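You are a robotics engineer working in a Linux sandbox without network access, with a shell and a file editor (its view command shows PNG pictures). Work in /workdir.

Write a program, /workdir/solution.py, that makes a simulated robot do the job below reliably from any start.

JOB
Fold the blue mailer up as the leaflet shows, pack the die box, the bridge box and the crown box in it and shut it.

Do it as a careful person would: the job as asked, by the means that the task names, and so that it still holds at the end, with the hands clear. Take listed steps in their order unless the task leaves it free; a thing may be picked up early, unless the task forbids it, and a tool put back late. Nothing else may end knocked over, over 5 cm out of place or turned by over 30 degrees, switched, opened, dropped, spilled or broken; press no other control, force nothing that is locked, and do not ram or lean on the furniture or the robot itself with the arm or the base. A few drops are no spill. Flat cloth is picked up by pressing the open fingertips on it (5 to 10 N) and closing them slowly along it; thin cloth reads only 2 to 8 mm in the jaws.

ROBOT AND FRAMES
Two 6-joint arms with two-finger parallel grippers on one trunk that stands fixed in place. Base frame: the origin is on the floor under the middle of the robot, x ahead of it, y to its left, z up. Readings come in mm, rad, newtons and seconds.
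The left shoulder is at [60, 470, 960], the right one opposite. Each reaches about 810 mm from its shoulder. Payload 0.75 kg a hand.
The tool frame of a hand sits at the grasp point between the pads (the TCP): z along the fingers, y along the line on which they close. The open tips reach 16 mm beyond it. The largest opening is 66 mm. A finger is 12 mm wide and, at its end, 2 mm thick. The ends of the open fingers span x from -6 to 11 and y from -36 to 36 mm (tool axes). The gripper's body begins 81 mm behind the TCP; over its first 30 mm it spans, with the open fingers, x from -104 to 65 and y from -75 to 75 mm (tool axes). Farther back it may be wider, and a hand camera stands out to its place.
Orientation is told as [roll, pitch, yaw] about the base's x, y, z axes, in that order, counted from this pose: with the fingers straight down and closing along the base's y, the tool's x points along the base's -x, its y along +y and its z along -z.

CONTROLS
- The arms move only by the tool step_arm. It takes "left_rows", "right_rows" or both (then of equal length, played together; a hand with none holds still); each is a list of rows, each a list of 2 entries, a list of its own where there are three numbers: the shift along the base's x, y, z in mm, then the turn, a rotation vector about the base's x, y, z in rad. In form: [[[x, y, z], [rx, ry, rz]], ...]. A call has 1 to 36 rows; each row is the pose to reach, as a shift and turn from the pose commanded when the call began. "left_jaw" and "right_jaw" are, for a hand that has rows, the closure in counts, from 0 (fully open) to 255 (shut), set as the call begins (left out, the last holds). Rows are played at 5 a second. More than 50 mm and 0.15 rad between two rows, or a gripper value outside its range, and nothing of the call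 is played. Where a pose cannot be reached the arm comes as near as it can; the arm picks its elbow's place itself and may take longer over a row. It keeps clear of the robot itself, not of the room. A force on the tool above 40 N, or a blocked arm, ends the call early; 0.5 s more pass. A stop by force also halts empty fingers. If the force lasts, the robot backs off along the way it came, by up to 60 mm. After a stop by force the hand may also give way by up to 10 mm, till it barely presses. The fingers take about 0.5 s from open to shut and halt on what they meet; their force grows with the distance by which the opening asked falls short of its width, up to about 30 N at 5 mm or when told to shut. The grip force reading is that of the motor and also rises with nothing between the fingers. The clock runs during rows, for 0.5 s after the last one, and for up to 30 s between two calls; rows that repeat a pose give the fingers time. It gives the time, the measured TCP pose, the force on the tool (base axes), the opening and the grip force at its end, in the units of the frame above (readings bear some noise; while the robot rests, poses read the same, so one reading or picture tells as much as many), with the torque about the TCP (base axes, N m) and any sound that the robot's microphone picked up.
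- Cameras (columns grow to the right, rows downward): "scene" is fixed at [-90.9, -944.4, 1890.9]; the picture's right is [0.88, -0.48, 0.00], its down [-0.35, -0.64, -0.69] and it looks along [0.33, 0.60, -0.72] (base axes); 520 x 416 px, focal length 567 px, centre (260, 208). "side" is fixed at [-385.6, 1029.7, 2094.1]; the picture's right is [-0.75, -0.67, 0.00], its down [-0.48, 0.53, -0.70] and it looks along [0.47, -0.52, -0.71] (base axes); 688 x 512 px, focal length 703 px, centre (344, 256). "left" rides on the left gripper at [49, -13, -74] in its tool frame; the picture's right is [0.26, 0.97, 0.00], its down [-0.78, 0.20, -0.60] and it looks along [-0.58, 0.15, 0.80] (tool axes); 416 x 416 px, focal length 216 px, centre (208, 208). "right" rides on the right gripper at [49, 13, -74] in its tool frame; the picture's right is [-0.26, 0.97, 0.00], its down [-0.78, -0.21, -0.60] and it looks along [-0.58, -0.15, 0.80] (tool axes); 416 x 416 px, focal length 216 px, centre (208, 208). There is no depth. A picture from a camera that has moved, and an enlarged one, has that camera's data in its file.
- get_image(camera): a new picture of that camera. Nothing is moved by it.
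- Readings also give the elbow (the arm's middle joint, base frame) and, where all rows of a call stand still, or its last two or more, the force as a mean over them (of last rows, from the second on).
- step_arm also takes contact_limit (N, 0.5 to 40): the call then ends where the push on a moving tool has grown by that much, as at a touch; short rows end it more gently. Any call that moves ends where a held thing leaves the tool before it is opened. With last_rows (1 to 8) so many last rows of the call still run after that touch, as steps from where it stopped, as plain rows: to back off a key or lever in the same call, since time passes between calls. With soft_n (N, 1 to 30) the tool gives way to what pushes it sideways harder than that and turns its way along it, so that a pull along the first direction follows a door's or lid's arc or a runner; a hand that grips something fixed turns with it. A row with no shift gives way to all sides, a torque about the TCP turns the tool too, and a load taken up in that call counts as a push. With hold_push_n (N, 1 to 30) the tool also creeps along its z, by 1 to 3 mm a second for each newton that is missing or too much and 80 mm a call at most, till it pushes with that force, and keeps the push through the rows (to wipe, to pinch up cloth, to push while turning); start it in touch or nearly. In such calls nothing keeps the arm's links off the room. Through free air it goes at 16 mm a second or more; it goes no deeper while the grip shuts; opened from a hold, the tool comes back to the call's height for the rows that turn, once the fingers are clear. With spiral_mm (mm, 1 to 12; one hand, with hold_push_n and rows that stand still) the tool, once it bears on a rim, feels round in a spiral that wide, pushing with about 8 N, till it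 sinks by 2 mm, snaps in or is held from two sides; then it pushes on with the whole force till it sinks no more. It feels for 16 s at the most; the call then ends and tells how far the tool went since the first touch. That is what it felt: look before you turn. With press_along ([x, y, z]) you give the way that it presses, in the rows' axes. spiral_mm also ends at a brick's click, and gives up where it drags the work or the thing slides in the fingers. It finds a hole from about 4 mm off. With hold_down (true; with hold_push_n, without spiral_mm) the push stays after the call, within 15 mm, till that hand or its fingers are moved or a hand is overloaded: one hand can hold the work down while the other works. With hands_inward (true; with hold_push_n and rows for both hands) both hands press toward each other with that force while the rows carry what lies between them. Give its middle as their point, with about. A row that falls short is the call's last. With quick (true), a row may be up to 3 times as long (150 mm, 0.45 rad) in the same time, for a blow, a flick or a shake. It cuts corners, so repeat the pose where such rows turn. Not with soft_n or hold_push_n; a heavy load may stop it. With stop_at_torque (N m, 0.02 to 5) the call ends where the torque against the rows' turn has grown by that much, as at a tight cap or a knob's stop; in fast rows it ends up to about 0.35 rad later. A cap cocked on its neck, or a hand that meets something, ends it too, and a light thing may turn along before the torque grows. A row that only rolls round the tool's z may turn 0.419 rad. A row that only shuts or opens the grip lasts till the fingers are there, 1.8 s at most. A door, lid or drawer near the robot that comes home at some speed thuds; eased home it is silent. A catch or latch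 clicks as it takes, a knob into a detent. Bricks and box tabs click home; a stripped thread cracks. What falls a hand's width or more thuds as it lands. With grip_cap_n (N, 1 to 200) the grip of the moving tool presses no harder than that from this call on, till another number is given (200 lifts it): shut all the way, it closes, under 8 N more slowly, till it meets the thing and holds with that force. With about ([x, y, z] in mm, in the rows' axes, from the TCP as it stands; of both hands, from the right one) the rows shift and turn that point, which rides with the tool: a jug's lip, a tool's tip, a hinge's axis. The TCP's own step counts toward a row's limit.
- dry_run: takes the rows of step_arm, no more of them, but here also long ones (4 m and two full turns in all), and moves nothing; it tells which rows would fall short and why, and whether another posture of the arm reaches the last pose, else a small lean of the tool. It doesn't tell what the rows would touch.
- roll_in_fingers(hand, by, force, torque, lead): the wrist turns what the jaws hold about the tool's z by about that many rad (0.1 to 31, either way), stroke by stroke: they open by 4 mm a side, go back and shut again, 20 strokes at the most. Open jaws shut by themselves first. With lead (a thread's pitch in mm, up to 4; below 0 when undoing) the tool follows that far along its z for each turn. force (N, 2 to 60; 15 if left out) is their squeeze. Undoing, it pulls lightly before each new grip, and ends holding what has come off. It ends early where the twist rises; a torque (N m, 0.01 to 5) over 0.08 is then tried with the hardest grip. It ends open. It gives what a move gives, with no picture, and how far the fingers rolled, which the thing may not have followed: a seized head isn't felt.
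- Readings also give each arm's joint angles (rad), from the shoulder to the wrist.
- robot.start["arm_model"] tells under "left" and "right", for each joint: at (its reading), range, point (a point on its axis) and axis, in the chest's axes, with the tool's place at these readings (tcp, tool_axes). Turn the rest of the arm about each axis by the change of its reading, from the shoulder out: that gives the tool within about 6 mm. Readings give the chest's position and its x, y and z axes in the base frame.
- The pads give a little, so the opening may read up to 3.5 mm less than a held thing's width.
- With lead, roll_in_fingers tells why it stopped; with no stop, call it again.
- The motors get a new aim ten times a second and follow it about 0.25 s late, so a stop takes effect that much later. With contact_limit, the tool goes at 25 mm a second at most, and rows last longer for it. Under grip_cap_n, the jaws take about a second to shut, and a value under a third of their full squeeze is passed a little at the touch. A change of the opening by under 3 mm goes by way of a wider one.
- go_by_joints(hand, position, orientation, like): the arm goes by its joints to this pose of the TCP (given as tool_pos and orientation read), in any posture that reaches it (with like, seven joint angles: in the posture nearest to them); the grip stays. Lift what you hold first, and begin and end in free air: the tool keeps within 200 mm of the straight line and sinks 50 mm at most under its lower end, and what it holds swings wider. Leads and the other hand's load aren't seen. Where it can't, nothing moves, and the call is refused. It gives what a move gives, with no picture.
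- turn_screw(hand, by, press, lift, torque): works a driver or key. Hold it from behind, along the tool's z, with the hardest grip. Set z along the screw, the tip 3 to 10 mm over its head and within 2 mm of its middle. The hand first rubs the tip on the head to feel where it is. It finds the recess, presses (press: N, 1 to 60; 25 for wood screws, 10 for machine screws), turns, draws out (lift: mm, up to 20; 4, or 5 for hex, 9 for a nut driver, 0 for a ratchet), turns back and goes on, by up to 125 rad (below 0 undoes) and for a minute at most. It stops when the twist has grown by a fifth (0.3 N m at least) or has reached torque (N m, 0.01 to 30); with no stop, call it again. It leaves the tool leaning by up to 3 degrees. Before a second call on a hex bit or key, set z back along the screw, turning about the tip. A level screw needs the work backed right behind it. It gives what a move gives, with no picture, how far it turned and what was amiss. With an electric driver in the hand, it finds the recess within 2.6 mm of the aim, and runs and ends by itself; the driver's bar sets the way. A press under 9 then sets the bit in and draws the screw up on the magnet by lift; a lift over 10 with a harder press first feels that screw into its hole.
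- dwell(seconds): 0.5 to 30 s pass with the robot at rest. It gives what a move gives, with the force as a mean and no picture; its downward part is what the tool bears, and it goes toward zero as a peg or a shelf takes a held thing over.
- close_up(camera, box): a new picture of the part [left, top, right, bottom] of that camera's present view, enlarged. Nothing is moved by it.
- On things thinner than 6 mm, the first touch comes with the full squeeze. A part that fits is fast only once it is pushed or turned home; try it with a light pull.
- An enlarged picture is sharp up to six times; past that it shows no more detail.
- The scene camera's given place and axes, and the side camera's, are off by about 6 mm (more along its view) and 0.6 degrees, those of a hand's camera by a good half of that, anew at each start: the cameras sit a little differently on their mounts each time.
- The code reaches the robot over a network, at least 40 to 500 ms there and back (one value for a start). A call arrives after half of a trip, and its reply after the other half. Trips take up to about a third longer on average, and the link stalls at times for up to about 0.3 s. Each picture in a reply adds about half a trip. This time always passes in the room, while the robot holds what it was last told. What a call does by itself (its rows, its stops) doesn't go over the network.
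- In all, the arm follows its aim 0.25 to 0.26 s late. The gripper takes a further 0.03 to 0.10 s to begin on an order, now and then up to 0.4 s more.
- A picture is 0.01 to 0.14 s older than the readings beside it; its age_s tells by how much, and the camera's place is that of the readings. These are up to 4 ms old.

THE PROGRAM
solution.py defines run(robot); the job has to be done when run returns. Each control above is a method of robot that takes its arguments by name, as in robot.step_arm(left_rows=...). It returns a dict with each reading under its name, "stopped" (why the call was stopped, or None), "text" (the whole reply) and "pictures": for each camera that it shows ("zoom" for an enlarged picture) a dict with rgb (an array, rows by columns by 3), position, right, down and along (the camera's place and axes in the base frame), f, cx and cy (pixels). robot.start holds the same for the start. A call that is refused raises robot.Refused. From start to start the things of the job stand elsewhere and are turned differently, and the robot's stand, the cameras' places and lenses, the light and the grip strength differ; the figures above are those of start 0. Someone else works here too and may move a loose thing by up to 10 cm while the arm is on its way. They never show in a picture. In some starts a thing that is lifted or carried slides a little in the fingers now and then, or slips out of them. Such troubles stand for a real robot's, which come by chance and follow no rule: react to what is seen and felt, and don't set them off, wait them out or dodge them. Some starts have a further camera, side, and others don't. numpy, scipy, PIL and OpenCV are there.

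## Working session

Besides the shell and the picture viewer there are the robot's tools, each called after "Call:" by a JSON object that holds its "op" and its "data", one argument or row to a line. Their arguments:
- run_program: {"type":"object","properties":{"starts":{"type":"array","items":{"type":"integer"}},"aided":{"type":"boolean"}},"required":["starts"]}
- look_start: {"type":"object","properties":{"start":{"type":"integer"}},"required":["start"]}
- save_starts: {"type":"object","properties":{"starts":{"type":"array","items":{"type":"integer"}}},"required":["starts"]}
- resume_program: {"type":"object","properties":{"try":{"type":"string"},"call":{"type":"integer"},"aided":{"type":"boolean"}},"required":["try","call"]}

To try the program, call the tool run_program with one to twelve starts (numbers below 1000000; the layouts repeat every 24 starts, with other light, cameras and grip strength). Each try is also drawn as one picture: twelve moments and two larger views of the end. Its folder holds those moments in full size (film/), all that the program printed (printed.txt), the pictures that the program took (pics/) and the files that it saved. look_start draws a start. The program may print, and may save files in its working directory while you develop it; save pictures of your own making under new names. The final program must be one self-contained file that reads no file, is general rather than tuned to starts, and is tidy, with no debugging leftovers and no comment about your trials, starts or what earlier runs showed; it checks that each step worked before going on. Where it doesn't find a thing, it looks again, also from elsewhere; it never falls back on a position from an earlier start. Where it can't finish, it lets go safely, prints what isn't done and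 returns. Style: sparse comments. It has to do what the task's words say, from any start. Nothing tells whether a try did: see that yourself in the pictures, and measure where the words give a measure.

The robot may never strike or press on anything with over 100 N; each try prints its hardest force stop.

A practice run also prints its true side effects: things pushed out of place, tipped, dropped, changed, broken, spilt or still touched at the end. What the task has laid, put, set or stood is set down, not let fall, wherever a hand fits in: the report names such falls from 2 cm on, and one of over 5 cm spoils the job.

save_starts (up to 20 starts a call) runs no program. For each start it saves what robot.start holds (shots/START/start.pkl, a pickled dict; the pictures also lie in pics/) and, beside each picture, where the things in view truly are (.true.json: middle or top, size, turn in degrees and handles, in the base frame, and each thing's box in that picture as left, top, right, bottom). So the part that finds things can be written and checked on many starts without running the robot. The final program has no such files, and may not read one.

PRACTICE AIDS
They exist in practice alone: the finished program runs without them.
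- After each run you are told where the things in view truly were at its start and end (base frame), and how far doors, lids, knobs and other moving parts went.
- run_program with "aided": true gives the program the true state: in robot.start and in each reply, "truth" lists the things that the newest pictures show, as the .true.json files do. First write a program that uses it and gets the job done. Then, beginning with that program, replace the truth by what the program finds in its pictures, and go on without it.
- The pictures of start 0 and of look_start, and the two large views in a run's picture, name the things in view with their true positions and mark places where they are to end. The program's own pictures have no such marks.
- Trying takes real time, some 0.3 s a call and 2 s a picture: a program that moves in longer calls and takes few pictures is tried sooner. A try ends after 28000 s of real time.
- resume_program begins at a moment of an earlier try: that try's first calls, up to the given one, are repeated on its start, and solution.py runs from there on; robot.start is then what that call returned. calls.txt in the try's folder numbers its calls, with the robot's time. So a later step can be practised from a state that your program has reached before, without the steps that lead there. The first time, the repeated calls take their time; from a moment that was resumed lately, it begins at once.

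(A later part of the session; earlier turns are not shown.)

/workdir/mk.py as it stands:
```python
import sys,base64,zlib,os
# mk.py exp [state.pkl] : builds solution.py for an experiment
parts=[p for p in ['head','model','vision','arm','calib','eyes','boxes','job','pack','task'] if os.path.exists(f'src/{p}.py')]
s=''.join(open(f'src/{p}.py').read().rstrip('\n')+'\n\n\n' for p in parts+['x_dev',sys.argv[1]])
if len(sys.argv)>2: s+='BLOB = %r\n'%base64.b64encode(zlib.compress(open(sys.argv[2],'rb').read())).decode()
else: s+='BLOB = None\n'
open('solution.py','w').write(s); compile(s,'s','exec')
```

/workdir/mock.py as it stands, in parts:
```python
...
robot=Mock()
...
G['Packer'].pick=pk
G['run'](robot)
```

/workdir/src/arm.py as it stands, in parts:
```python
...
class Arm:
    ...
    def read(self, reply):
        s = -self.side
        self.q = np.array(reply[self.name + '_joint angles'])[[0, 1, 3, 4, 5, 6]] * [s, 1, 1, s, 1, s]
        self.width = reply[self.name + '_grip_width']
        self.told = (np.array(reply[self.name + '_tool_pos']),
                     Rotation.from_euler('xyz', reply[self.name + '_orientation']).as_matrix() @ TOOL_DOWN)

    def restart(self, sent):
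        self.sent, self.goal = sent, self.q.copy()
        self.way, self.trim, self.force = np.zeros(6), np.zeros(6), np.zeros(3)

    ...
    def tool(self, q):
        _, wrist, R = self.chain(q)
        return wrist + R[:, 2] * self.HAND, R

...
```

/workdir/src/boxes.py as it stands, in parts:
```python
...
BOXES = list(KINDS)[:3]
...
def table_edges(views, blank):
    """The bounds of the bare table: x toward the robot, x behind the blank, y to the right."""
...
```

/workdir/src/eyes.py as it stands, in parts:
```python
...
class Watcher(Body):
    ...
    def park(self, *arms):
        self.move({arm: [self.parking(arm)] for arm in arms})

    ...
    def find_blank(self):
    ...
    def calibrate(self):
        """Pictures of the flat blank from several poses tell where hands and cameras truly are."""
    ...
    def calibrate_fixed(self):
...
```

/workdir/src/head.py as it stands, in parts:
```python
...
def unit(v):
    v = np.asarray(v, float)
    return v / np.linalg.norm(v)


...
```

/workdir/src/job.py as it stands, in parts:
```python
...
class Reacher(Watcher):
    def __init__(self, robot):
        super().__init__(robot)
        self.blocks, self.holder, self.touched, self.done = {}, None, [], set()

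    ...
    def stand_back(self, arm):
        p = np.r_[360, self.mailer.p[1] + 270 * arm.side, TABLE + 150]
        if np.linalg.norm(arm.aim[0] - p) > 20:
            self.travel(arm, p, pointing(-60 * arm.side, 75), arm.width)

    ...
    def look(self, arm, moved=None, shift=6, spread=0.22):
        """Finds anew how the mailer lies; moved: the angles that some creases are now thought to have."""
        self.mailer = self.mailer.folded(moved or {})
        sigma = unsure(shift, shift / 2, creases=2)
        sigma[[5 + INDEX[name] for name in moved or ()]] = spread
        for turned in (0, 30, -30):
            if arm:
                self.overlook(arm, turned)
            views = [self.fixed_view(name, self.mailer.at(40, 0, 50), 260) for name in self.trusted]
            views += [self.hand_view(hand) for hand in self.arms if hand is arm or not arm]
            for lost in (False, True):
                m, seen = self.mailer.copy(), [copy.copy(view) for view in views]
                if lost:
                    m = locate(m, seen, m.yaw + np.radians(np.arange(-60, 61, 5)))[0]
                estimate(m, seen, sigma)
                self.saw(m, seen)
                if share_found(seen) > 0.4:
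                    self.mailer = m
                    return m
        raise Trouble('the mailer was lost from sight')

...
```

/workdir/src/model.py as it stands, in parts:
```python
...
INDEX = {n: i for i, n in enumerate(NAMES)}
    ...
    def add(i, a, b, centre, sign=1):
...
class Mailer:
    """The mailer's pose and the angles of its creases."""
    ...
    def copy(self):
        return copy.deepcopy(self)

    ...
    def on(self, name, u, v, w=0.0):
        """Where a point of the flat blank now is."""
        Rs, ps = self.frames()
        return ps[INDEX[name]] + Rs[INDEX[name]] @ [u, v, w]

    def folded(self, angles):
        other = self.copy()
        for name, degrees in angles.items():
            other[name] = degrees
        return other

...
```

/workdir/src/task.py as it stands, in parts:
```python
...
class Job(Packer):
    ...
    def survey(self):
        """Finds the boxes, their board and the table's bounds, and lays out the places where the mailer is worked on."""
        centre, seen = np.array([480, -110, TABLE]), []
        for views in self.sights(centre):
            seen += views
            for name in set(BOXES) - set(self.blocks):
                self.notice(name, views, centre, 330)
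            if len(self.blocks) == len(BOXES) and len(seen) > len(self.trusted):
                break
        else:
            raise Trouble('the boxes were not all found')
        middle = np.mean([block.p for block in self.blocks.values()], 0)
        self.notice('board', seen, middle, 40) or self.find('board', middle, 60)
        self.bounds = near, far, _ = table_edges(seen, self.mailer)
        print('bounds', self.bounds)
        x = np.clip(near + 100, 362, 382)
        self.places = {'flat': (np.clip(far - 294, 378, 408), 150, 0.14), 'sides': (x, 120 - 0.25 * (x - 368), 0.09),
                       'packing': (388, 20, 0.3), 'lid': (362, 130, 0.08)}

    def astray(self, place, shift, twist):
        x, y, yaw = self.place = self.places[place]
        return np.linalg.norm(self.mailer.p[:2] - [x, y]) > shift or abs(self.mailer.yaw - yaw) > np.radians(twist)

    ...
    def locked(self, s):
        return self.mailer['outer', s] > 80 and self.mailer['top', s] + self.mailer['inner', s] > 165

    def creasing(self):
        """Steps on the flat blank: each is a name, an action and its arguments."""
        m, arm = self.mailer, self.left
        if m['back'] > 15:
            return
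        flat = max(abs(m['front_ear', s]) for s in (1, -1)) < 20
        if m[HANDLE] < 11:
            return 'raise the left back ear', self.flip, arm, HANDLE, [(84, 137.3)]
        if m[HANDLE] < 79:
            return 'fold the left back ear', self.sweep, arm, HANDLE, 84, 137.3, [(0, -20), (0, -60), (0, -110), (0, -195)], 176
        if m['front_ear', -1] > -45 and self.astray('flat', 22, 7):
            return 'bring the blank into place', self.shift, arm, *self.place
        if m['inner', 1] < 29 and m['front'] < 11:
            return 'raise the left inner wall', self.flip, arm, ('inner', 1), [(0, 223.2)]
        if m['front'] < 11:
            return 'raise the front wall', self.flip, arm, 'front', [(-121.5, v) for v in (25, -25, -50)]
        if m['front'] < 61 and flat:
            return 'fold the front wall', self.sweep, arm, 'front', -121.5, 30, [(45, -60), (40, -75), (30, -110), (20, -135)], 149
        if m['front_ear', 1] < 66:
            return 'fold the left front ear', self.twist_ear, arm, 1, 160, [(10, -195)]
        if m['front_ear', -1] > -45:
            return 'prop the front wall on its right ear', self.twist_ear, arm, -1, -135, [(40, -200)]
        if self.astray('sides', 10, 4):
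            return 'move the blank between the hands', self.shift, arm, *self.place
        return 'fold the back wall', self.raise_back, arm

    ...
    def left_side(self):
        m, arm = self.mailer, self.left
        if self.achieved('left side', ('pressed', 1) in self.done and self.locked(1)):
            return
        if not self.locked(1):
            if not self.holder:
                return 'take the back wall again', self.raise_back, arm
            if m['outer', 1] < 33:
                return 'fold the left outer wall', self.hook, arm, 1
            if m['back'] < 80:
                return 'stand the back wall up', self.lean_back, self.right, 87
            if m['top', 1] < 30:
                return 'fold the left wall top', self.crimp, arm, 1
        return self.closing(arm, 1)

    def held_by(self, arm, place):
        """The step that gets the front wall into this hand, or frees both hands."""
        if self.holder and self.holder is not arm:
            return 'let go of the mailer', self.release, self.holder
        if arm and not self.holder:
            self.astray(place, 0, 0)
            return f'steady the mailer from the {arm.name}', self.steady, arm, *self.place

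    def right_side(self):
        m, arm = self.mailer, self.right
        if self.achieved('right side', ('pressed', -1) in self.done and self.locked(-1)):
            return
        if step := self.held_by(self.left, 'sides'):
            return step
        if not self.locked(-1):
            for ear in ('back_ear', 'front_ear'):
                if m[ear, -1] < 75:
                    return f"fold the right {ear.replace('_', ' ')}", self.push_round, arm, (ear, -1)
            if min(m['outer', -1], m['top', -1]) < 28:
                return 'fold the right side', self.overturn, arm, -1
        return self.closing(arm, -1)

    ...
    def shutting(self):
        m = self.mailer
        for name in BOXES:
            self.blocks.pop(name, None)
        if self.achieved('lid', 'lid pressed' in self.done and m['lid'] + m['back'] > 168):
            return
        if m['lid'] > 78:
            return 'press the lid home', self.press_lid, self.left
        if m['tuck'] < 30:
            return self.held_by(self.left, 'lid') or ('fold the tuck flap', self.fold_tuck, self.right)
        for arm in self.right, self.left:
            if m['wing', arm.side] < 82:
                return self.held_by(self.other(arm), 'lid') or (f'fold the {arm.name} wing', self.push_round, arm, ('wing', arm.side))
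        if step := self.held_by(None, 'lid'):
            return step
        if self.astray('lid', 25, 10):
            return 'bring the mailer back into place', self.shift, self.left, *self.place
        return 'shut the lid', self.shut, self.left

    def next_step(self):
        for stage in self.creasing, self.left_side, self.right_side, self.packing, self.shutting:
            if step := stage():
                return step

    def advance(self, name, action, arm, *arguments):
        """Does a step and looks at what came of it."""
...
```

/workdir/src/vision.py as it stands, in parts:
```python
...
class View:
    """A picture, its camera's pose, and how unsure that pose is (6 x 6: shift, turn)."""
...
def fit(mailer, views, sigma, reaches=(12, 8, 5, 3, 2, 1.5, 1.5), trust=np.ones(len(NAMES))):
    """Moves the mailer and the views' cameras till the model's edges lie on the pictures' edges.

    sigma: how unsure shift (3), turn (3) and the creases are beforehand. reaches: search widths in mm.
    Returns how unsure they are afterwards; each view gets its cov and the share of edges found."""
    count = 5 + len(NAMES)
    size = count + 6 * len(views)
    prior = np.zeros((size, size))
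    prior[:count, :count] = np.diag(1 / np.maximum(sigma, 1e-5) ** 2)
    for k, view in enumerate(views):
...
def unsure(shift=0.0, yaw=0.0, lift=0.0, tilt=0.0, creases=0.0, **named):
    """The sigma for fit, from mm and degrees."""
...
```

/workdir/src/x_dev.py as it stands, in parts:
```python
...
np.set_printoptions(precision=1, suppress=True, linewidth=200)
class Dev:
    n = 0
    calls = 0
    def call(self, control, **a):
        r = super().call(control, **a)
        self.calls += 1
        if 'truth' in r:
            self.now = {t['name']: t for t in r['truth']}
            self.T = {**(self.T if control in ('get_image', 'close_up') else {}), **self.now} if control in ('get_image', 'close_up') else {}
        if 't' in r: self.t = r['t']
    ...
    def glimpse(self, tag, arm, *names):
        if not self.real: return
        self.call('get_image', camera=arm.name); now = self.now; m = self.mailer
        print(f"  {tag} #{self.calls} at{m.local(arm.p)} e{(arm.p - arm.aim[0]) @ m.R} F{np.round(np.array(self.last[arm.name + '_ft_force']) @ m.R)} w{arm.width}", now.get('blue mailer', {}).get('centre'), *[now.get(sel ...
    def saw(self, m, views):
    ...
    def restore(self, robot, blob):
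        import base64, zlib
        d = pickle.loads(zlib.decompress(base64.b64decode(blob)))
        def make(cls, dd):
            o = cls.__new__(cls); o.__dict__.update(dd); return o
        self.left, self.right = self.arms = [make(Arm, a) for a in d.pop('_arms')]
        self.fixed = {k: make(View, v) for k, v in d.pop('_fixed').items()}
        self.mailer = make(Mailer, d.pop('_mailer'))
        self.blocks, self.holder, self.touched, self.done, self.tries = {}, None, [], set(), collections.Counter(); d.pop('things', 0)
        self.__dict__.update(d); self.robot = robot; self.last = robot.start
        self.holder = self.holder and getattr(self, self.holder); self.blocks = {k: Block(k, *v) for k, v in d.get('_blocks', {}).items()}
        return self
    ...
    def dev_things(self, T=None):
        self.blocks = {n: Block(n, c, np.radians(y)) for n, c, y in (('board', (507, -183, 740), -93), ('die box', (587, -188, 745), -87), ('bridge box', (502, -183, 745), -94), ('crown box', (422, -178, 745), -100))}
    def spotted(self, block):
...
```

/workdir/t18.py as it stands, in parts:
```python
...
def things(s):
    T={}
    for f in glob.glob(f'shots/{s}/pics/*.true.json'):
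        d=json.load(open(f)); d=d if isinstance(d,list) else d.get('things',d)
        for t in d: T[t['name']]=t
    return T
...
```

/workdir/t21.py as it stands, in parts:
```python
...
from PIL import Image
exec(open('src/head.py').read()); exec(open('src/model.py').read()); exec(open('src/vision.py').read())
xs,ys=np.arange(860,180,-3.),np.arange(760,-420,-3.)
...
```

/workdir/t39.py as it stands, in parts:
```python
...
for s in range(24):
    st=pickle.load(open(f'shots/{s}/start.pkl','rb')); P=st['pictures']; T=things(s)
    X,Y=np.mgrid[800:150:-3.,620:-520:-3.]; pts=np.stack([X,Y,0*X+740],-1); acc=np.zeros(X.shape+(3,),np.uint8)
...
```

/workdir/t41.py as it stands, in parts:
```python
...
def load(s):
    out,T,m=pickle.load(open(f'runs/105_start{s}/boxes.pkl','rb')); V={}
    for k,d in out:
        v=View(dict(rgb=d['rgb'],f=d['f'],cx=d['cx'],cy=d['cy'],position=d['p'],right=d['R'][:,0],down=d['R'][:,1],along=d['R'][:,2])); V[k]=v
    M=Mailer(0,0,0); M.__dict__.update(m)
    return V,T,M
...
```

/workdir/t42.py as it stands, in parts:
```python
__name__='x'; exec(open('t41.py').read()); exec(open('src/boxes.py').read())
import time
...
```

View /workdir/runs/107_start22/film.png

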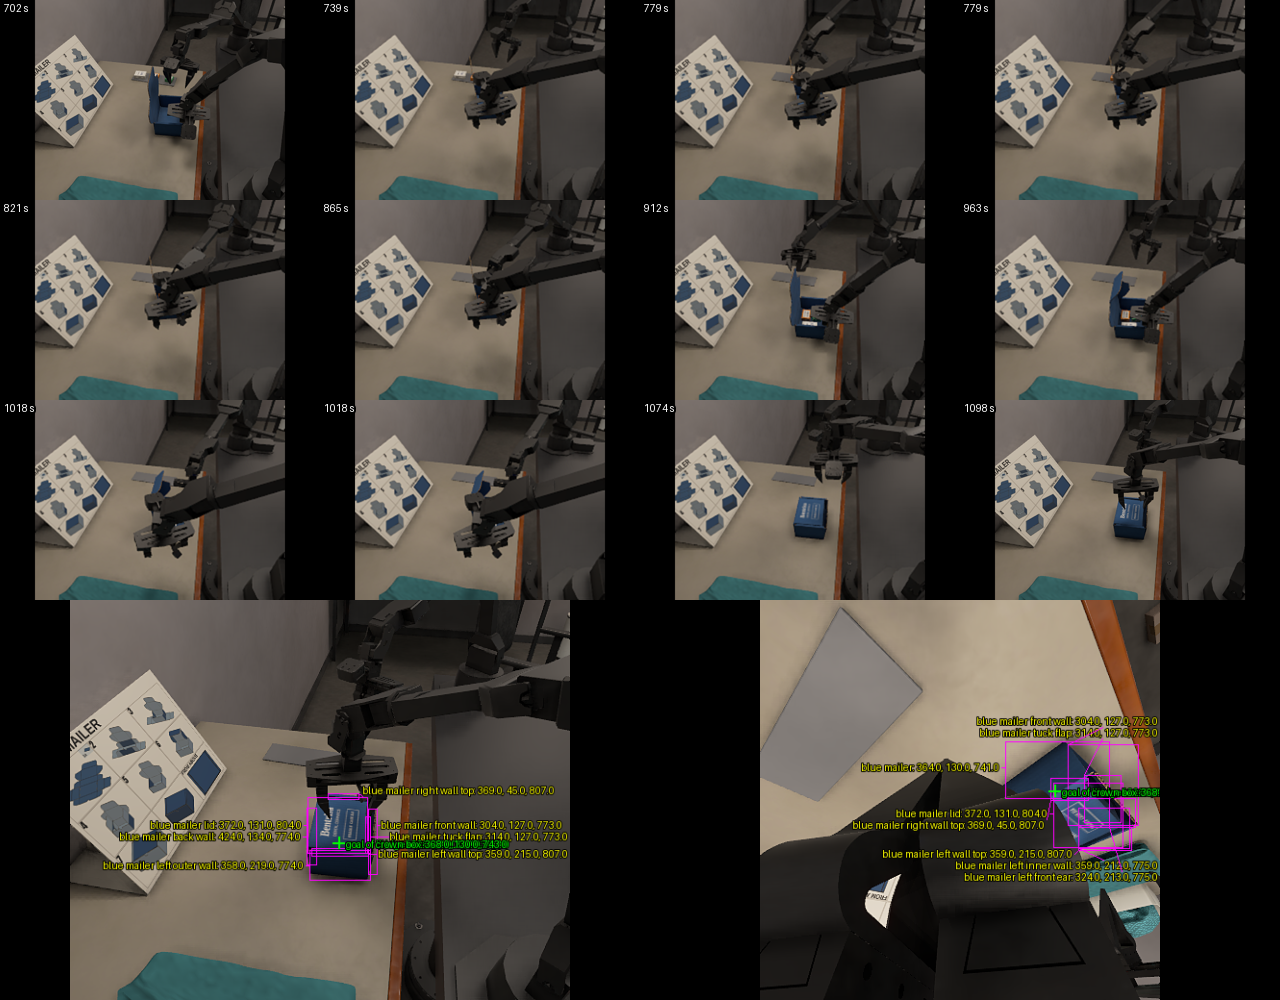

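```bash
cd /workdir && python - <<'EOF'
def edit(f,*pairs):
    s=open(f).read()
    for a,b in pairs:
        assert a in s,a
        s=s.replace(a,b)
    open(f,'w').write(s)
edit('src/job.py',
("self.blocks, self.holder, self.touched, self.done = {}, None, [], set()","self.blocks, self.holder, self.touched, self.done, self.fast = {}, None, [], set(), {}"),
("""        self.mailer = self.mailer.folded(moved or {})
        sigma = unsure(shift, shift / 2, creases=2)
        sigma[[5 + INDEX[name] for name in moved or ()]] = spread
""","""        self.mailer = self.mailer.folded({**(moved or {}), **self.fast})
        sigma = unsure(shift, shift / 2, creases=2)
        sigma[[5 + INDEX[name] for name in moved or ()]] = spread
        sigma[[5 + INDEX[name] for name in self.fast]] = 0.01
"""))
edit('src/x_dev.py',
("self.blocks, self.holder, self.touched, self.done, self.tries = {}, None, [], set(), collections.Counter()","self.blocks, self.holder, self.touched, self.done, self.tries, self.fast = {}, None, [], set(), collections.Counter(), {}"),
("class Dev:\n","""say = print
if __name__ != 'sol':
    LOG = open('log.txt', 'w', buffering=1)
    def print(*a, **k): say(*a, file=LOG, **k)
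class Dev:
"""))
edit('src/task.py',
("""            return
        if not self.locked(1):""","""            return self.fasten(1)
        if not self.locked(1):"""),
("""            return
        if step := self.held_by(self.left, 'sides'):""","""            self.fast.update(front=84, back=84)
            return self.fasten(-1)
        if step := self.held_by(self.left, 'sides'):"""),
("""    def creasing(self):""","""    def fasten(self, s):
        self.fast.update({(kind, s): angle for kind, angle in
                          dict(outer=89.5, top=85, inner=95, front_ear=89.5, back_ear=89.5).items()})

    def creasing(self):"""))
open('src/task.py','a').write('''
    def prepare(self):
        self.find_blank()
        self.calibrate()
        self.park(*self.arms)
        self.calibrate_fixed()
        self.survey()
        self.look(self.left)

    def work(self):
        while step := self.next_step():
            self.advance(*step)
        for arm in self.arms:
            self.stand_back(arm)
''')
s=open('src/task.py').read()
a=s.index("        self.bounds = near, far, _ ="); b=s.index("    def astray(")
s=s[:a]+'''        self.lay_out(*table_edges(seen, self.mailer))

    def lay_out(self, near, far, right):
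        """Chooses where the mailer is to lie (x, y, yaw) for each part of the work."""
        self.bounds = near, far, right
        print('bounds', self.bounds)
        x = np.clip(near + 100, 362, 382)
        self.places = {'flat': (np.clip(far - 294, 378, 408), 150, 0.14), 'sides': (x, 120 - 0.25 * (x - 368), 0.09),
                       'packing': (388, 20, 0.3), 'lid': (362, 130, 0.08)}

'''+s[b:]
s=s.replace(""""Finds the boxes, their board and the table's bounds, and lays out the places where the mailer is worked on.""",""""Finds the boxes, their board and the table's bounds.""")
open('src/task.py','w').write(s)
EOF
cat > src/e49.py <<'EOF'
class X(Dev, Job): pass
def run(robot):
    import traceback, time
    b = X(robot) if BLOB is None else X.__new__(X).restore(robot, BLOB)
    try:
        if BLOB is None: b.prepare()
        b.work(); say('DONE', b.calls, round(time.process_time()), {k: n for k, n in b.tries.items() if n > 1})
    except Exception as e:
        print(traceback.format_exc()); say('FAILED', b.calls, repr(e), {k: n for k, n in b.tries.items() if n > 1})
EOF
cat > t44.py <<'EOF'
# bounds of all layouts from the start pictures
import pickle
__name__='x'; exec(open('t18.py').read()); exec(open('src/vision.py').read()); exec(open('src/boxes.py').read())
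out={}
for s in range(24):
    T=things(s); st=pickle.load(open(f'shots/{s}/start.pkl','rb')); m=T['blue mailer']
    M=Mailer(*m['centre'][:2],np.radians(m['yaw']+90)); V=[]
    for k in ('scene','side'):
        if k in st['pictures']:
            v=View(st['pictures'][k]); v.dark=(v.rgb.max(2)<50).astype(np.float32); v.cov=np.diag([20.]*3+[.02]*3)**2
            fit(M.copy(),[v],unsure(),reaches=(25,20,15,12,8,5,3,2)); V.append(v)
    e=table_edges(V,M); c={k:(T[k]['centre'][:2],T[k]['yaw']) for k in BOXES}
    a=unit(np.subtract(c['die box'][0],c['crown box'][0]))
    c['board']=((np.array(c['bridge box'][0])+4*a).tolist(),c['bridge box'][1])
    out[s]=dict(mailer=(*m['centre'][:2],m['yaw']+90),blocks=c,bounds=e); print(s,len(V),np.round(e),end=' | ')
pickle.dump(out,open('layouts.pkl','wb'))
EOF
python t44.py
cat > mockall.py <<'EOF'
import sys
src_=open('mock.py').read().replace("G['run'](robot)\n","").replace("G['run'](robot)","")
exec(src_); L_=pickle.load(open('layouts.pkl','rb'))
import base64,zlib
BLOB=base64.b64encode(zlib.compress(open('runs/105_start0/state_cal.pkl','rb').read()))
for s in [int(a) for a in sys.argv[1:]] or range(24):
    robot.__init__(); b=G['X'].__new__(G['X']).restore(robot,BLOB); l=L_[s]; b.peek=lambda *a,**k:0
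    for a in b.arms: a.offset=a.offset*float(os.environ.get('OFF',0)); a.restart(a.tool(a.q))
    b.mailer=G['Mailer'](*l['mailer'][:2],np.radians(l['mailer'][2]))
    b.blocks={k:G['Block'](k,(*c,740 if k=='board' else 745),np.radians(y)) for k,(c,y) in l['blocks'].items()}
    buf=io.StringIO()
    with contextlib.redirect_stdout(buf):
        try:
            b.lay_out(*l['bounds']); exec(os.environ.get('X','')); b.work(); res='ok'
        except Exception as e:
            res=repr(e)
            if not isinstance(e,G['Trouble']): import traceback; traceback.print_exc()
    t=buf.getvalue(); open(f'mock{s}.txt','w').write(t)
    last='';w={}
    for line in t.split('\n'):
        if line[:1].isalpha(): last=line
        if 'MOCK' in line: w.setdefault(last[:28],set()).add(' '.join(line.split()[3:7])[:30])
    w.pop('shut the lid',0)
    print(s,res,round(robot.t),{k:n for k,n in b.tries.items() if n>1 and 'inner' not in k and 'let go' not in k and 'steady' not in k},{k:list(v)[:2] for k,v in w.items()},flush=True)
EOF
python mk.py e49; (python mockall.py $(seq 0 11) > a.txt 2>&1 & python mockall.py $(seq 12 23) > b.txt 2>&1; wait); cat a.txt b.txt | cut -c1-330
```

```text
0 2 [ 286.  746. -166.] | 1 2 [ 278.  706. -270.] | 2 2 [ 238.  690. -322.] | 3 2 [ 290.  734. -166.] | 4 2 [ 238.  690. -318.] | 5 2 [ 286.  762. -282.] | 6 2 [ 286.  750. -274.] | 7 2 [ 286.  738. -218.] | 8 2 [ 238.  714. -370.] | 9 2 [ 238.  890. -370.] | 10 2 [ 238.  698. -322.] | 11 2 [ 238.  686. -270.] | 12 2 [ 238.  702. -270.] | 13 2 [ 238.  690. -270.] | 14 2 [ 286.  762. -270.] | 15 2 [ 238.  690. -222.] | 16 2 [ 238.  730. -322.] | 17 2 [ 286.  758. -222.] | 18 2 [ 286.  762. -282.] | 19 2 [ 234.  702. -170.] | 20 2 [ 238.  842. -270.] | 21 2 [ 242.  890. -170.] | 22 2 [ 238.  690. -318.]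 | 23 2 [ 238.  862. -270.] | 0 Trouble('could not fold the left front ear') 156 {'fold the left front ear': 7} {}
1 Trouble('could not pack the crown box') 582 {'pack the crown box': 7} {'bring the blank into place': ['hands 19 apart'], 'lock the left side': ["left body near ('inner',"], 'fold the right back ear': ['hands 20 apart'], 'lock the right side': ["right body near ('inner',"]}
2 Trouble('could not fold the front wall') 140 {'bring the blank into place': 2, 'fold the front wall': 7} {'could not bring the blank in': ['hands 17 apart']}
3 Trouble('could not fold the left back ear') 29 {'fold the left back ear': 7} {}
4 Trouble('could not fold the front wall') 142 {'bring the blank into place': 2, 'fold the front wall': 7} {'fold the left back ear': ['hands 20 apart'], 'could not bring the blank in': ['hands 18 apart'], 'bring the blank into place': ['hands 21 apart']}
5 Trouble('could not fold the front wall') 126 {'fold the front wall': 7} {'could not raise the left inn': ['hands 18 apart']}
6 Trouble('could not pack the die box') 516 {'pack the die box': 7} {'lock the left side': ["left body near ('inner',"], 'fold the right back ear': ['hands 20 apart'], 'lock the right side': ["right body near ('inner',"]}
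7 Trouble('could not fold the left front ear') 157 {'fold the left front ear': 7} {'bring the blank into place': ['hands 20 apart'], 'raise the left inner wall': ['hands 20 apart']}
8 ok 781 {'bring the blank into place': 2} {'fold the left back ear': ['hands 21 apart'], 'lock the left side': ["left body near ('inner',"], 'lock the right side': ["right body near ('inner',"], 'bring the mailer to the boxe': ['hands 20 apart', 'hands 22 apart']}
9 ok 766 {'bring the blank into place': 2} {'could not bring the blank in': ['hands 17 apart'], 'lock the left side': ["left body near ('inner',"], 'lock the right side': ["right body near ('inner',"], 'bring the mailer to the boxe': ['hands 20 apart', 'hands 22 apart'], 'pack the die box': ["right body near ('wing',"]}
10 ok 765 {} {'bring the blank into place': ['hands 13 apart'], 'lock the left side': ["left body near ('inner',"], 'lock the right side': ["right body near ('inner',"], 'bring the mailer to the boxe': ['hands 20 apart', 'hands 22 apart']}
11 Trouble('could not fold the front wall') 140 {'bring the blank into place': 2, 'fold the front wall': 7} {'could not bring the blank in': ['hands 17 apart']}
12 ok 765 {'bring the blank into place': 2} {'could not bring the blank in': ['hands 22 apart'], 'lock the left side': ["left body near ('inner',"], 'lock the right side': ["right body near ('inner',"], 'bring the mailer to the boxe': ['hands 21 apart', 'hands 22 apart']}
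13 Trouble('could not fold the front wall') 142 {'bring the blank into place': 2, 'fold the front wall': 7} {'fold the left back ear': ['hands 20 apart'], 'could not bring the blank in': ['hands 19 apart'], 'bring the blank into place': ['hands 21 apart']}
14 Trouble('could not fold the right back ear') 377 {'fold the right back ear': 7} {'bring the blank into place': ['hands 18 apart'], 'lock the left side': ["left body near ('inner',"]}
15 Trouble('could not fold the front wall') 136 {'fold the front wall': 7} {'bring the blank into place': ['hands 21 apart'], 'raise the left inner wall': ['hands 21 apart']}
16 ok 768 {'bring the blank into place': 2} {'could not bring the blank in': ['hands 20 apart'], 'lock the left side': ["left body near ('inner',"], 'lock the right side': ["right body near ('inner',"], 'bring the mailer to the boxe': ['hands 21 apart', 'hands 22 apart']}
17 ok 771 {} {'bring the blank into place': ['hands 15 apart'], 'raise the left inner wall': ['hands 22 apart'], 'lock the left side': ["left body near ('inner',"], 'fold the right back ear': ['hands 20 apart'], 'lock the right side': ["right body near ('inner',"]}
18 ok 761 {} {'lock the left side': ["left body near ('inner',"], 'fold the right back ear': ['hands 20 apart'], 'lock the right side': ["right body near ('inner',"]}
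19 Trouble('could not fold the left front ear') 175 {'fold the left front ear': 7} {}
20 ok 762 {} {'prop the front wall on its r': ['hands 21 apart'], 'lock the left side': ["left body near ('inner',"], 'lock the right side': ["right body near ('inner',"], 'bring the mailer to the boxe': ['hands 21 apart', 'hands 22 apart'], 'pack the die box': ["right body near ('wing',", 'right joint limit [']}
21 Trouble('could not raise the left inner wall') 69 {} {'bring the blank into place': ['hands 20 apart'], 'could not raise the left inn': ['hands 20 apart']}
22 Trouble('could not fold the front wall') 142 {'bring the blank into place': 2, 'fold the front wall': 7} {'could not bring the blank in': ['hands 16 apart']}
23 ok 784 {'bring the blank into place': 2} {'fold the left back ear': ['hands 22 apart'], 'could not bring the blank in': ['hands 22 apart'], 'bring the blank into place': ['hands 22 apart'], 'lock the left side': ["left body near ('inner',"], 'lock the right side': ["right body near ('inner',"], 'bring the mailer to the boxe':
```

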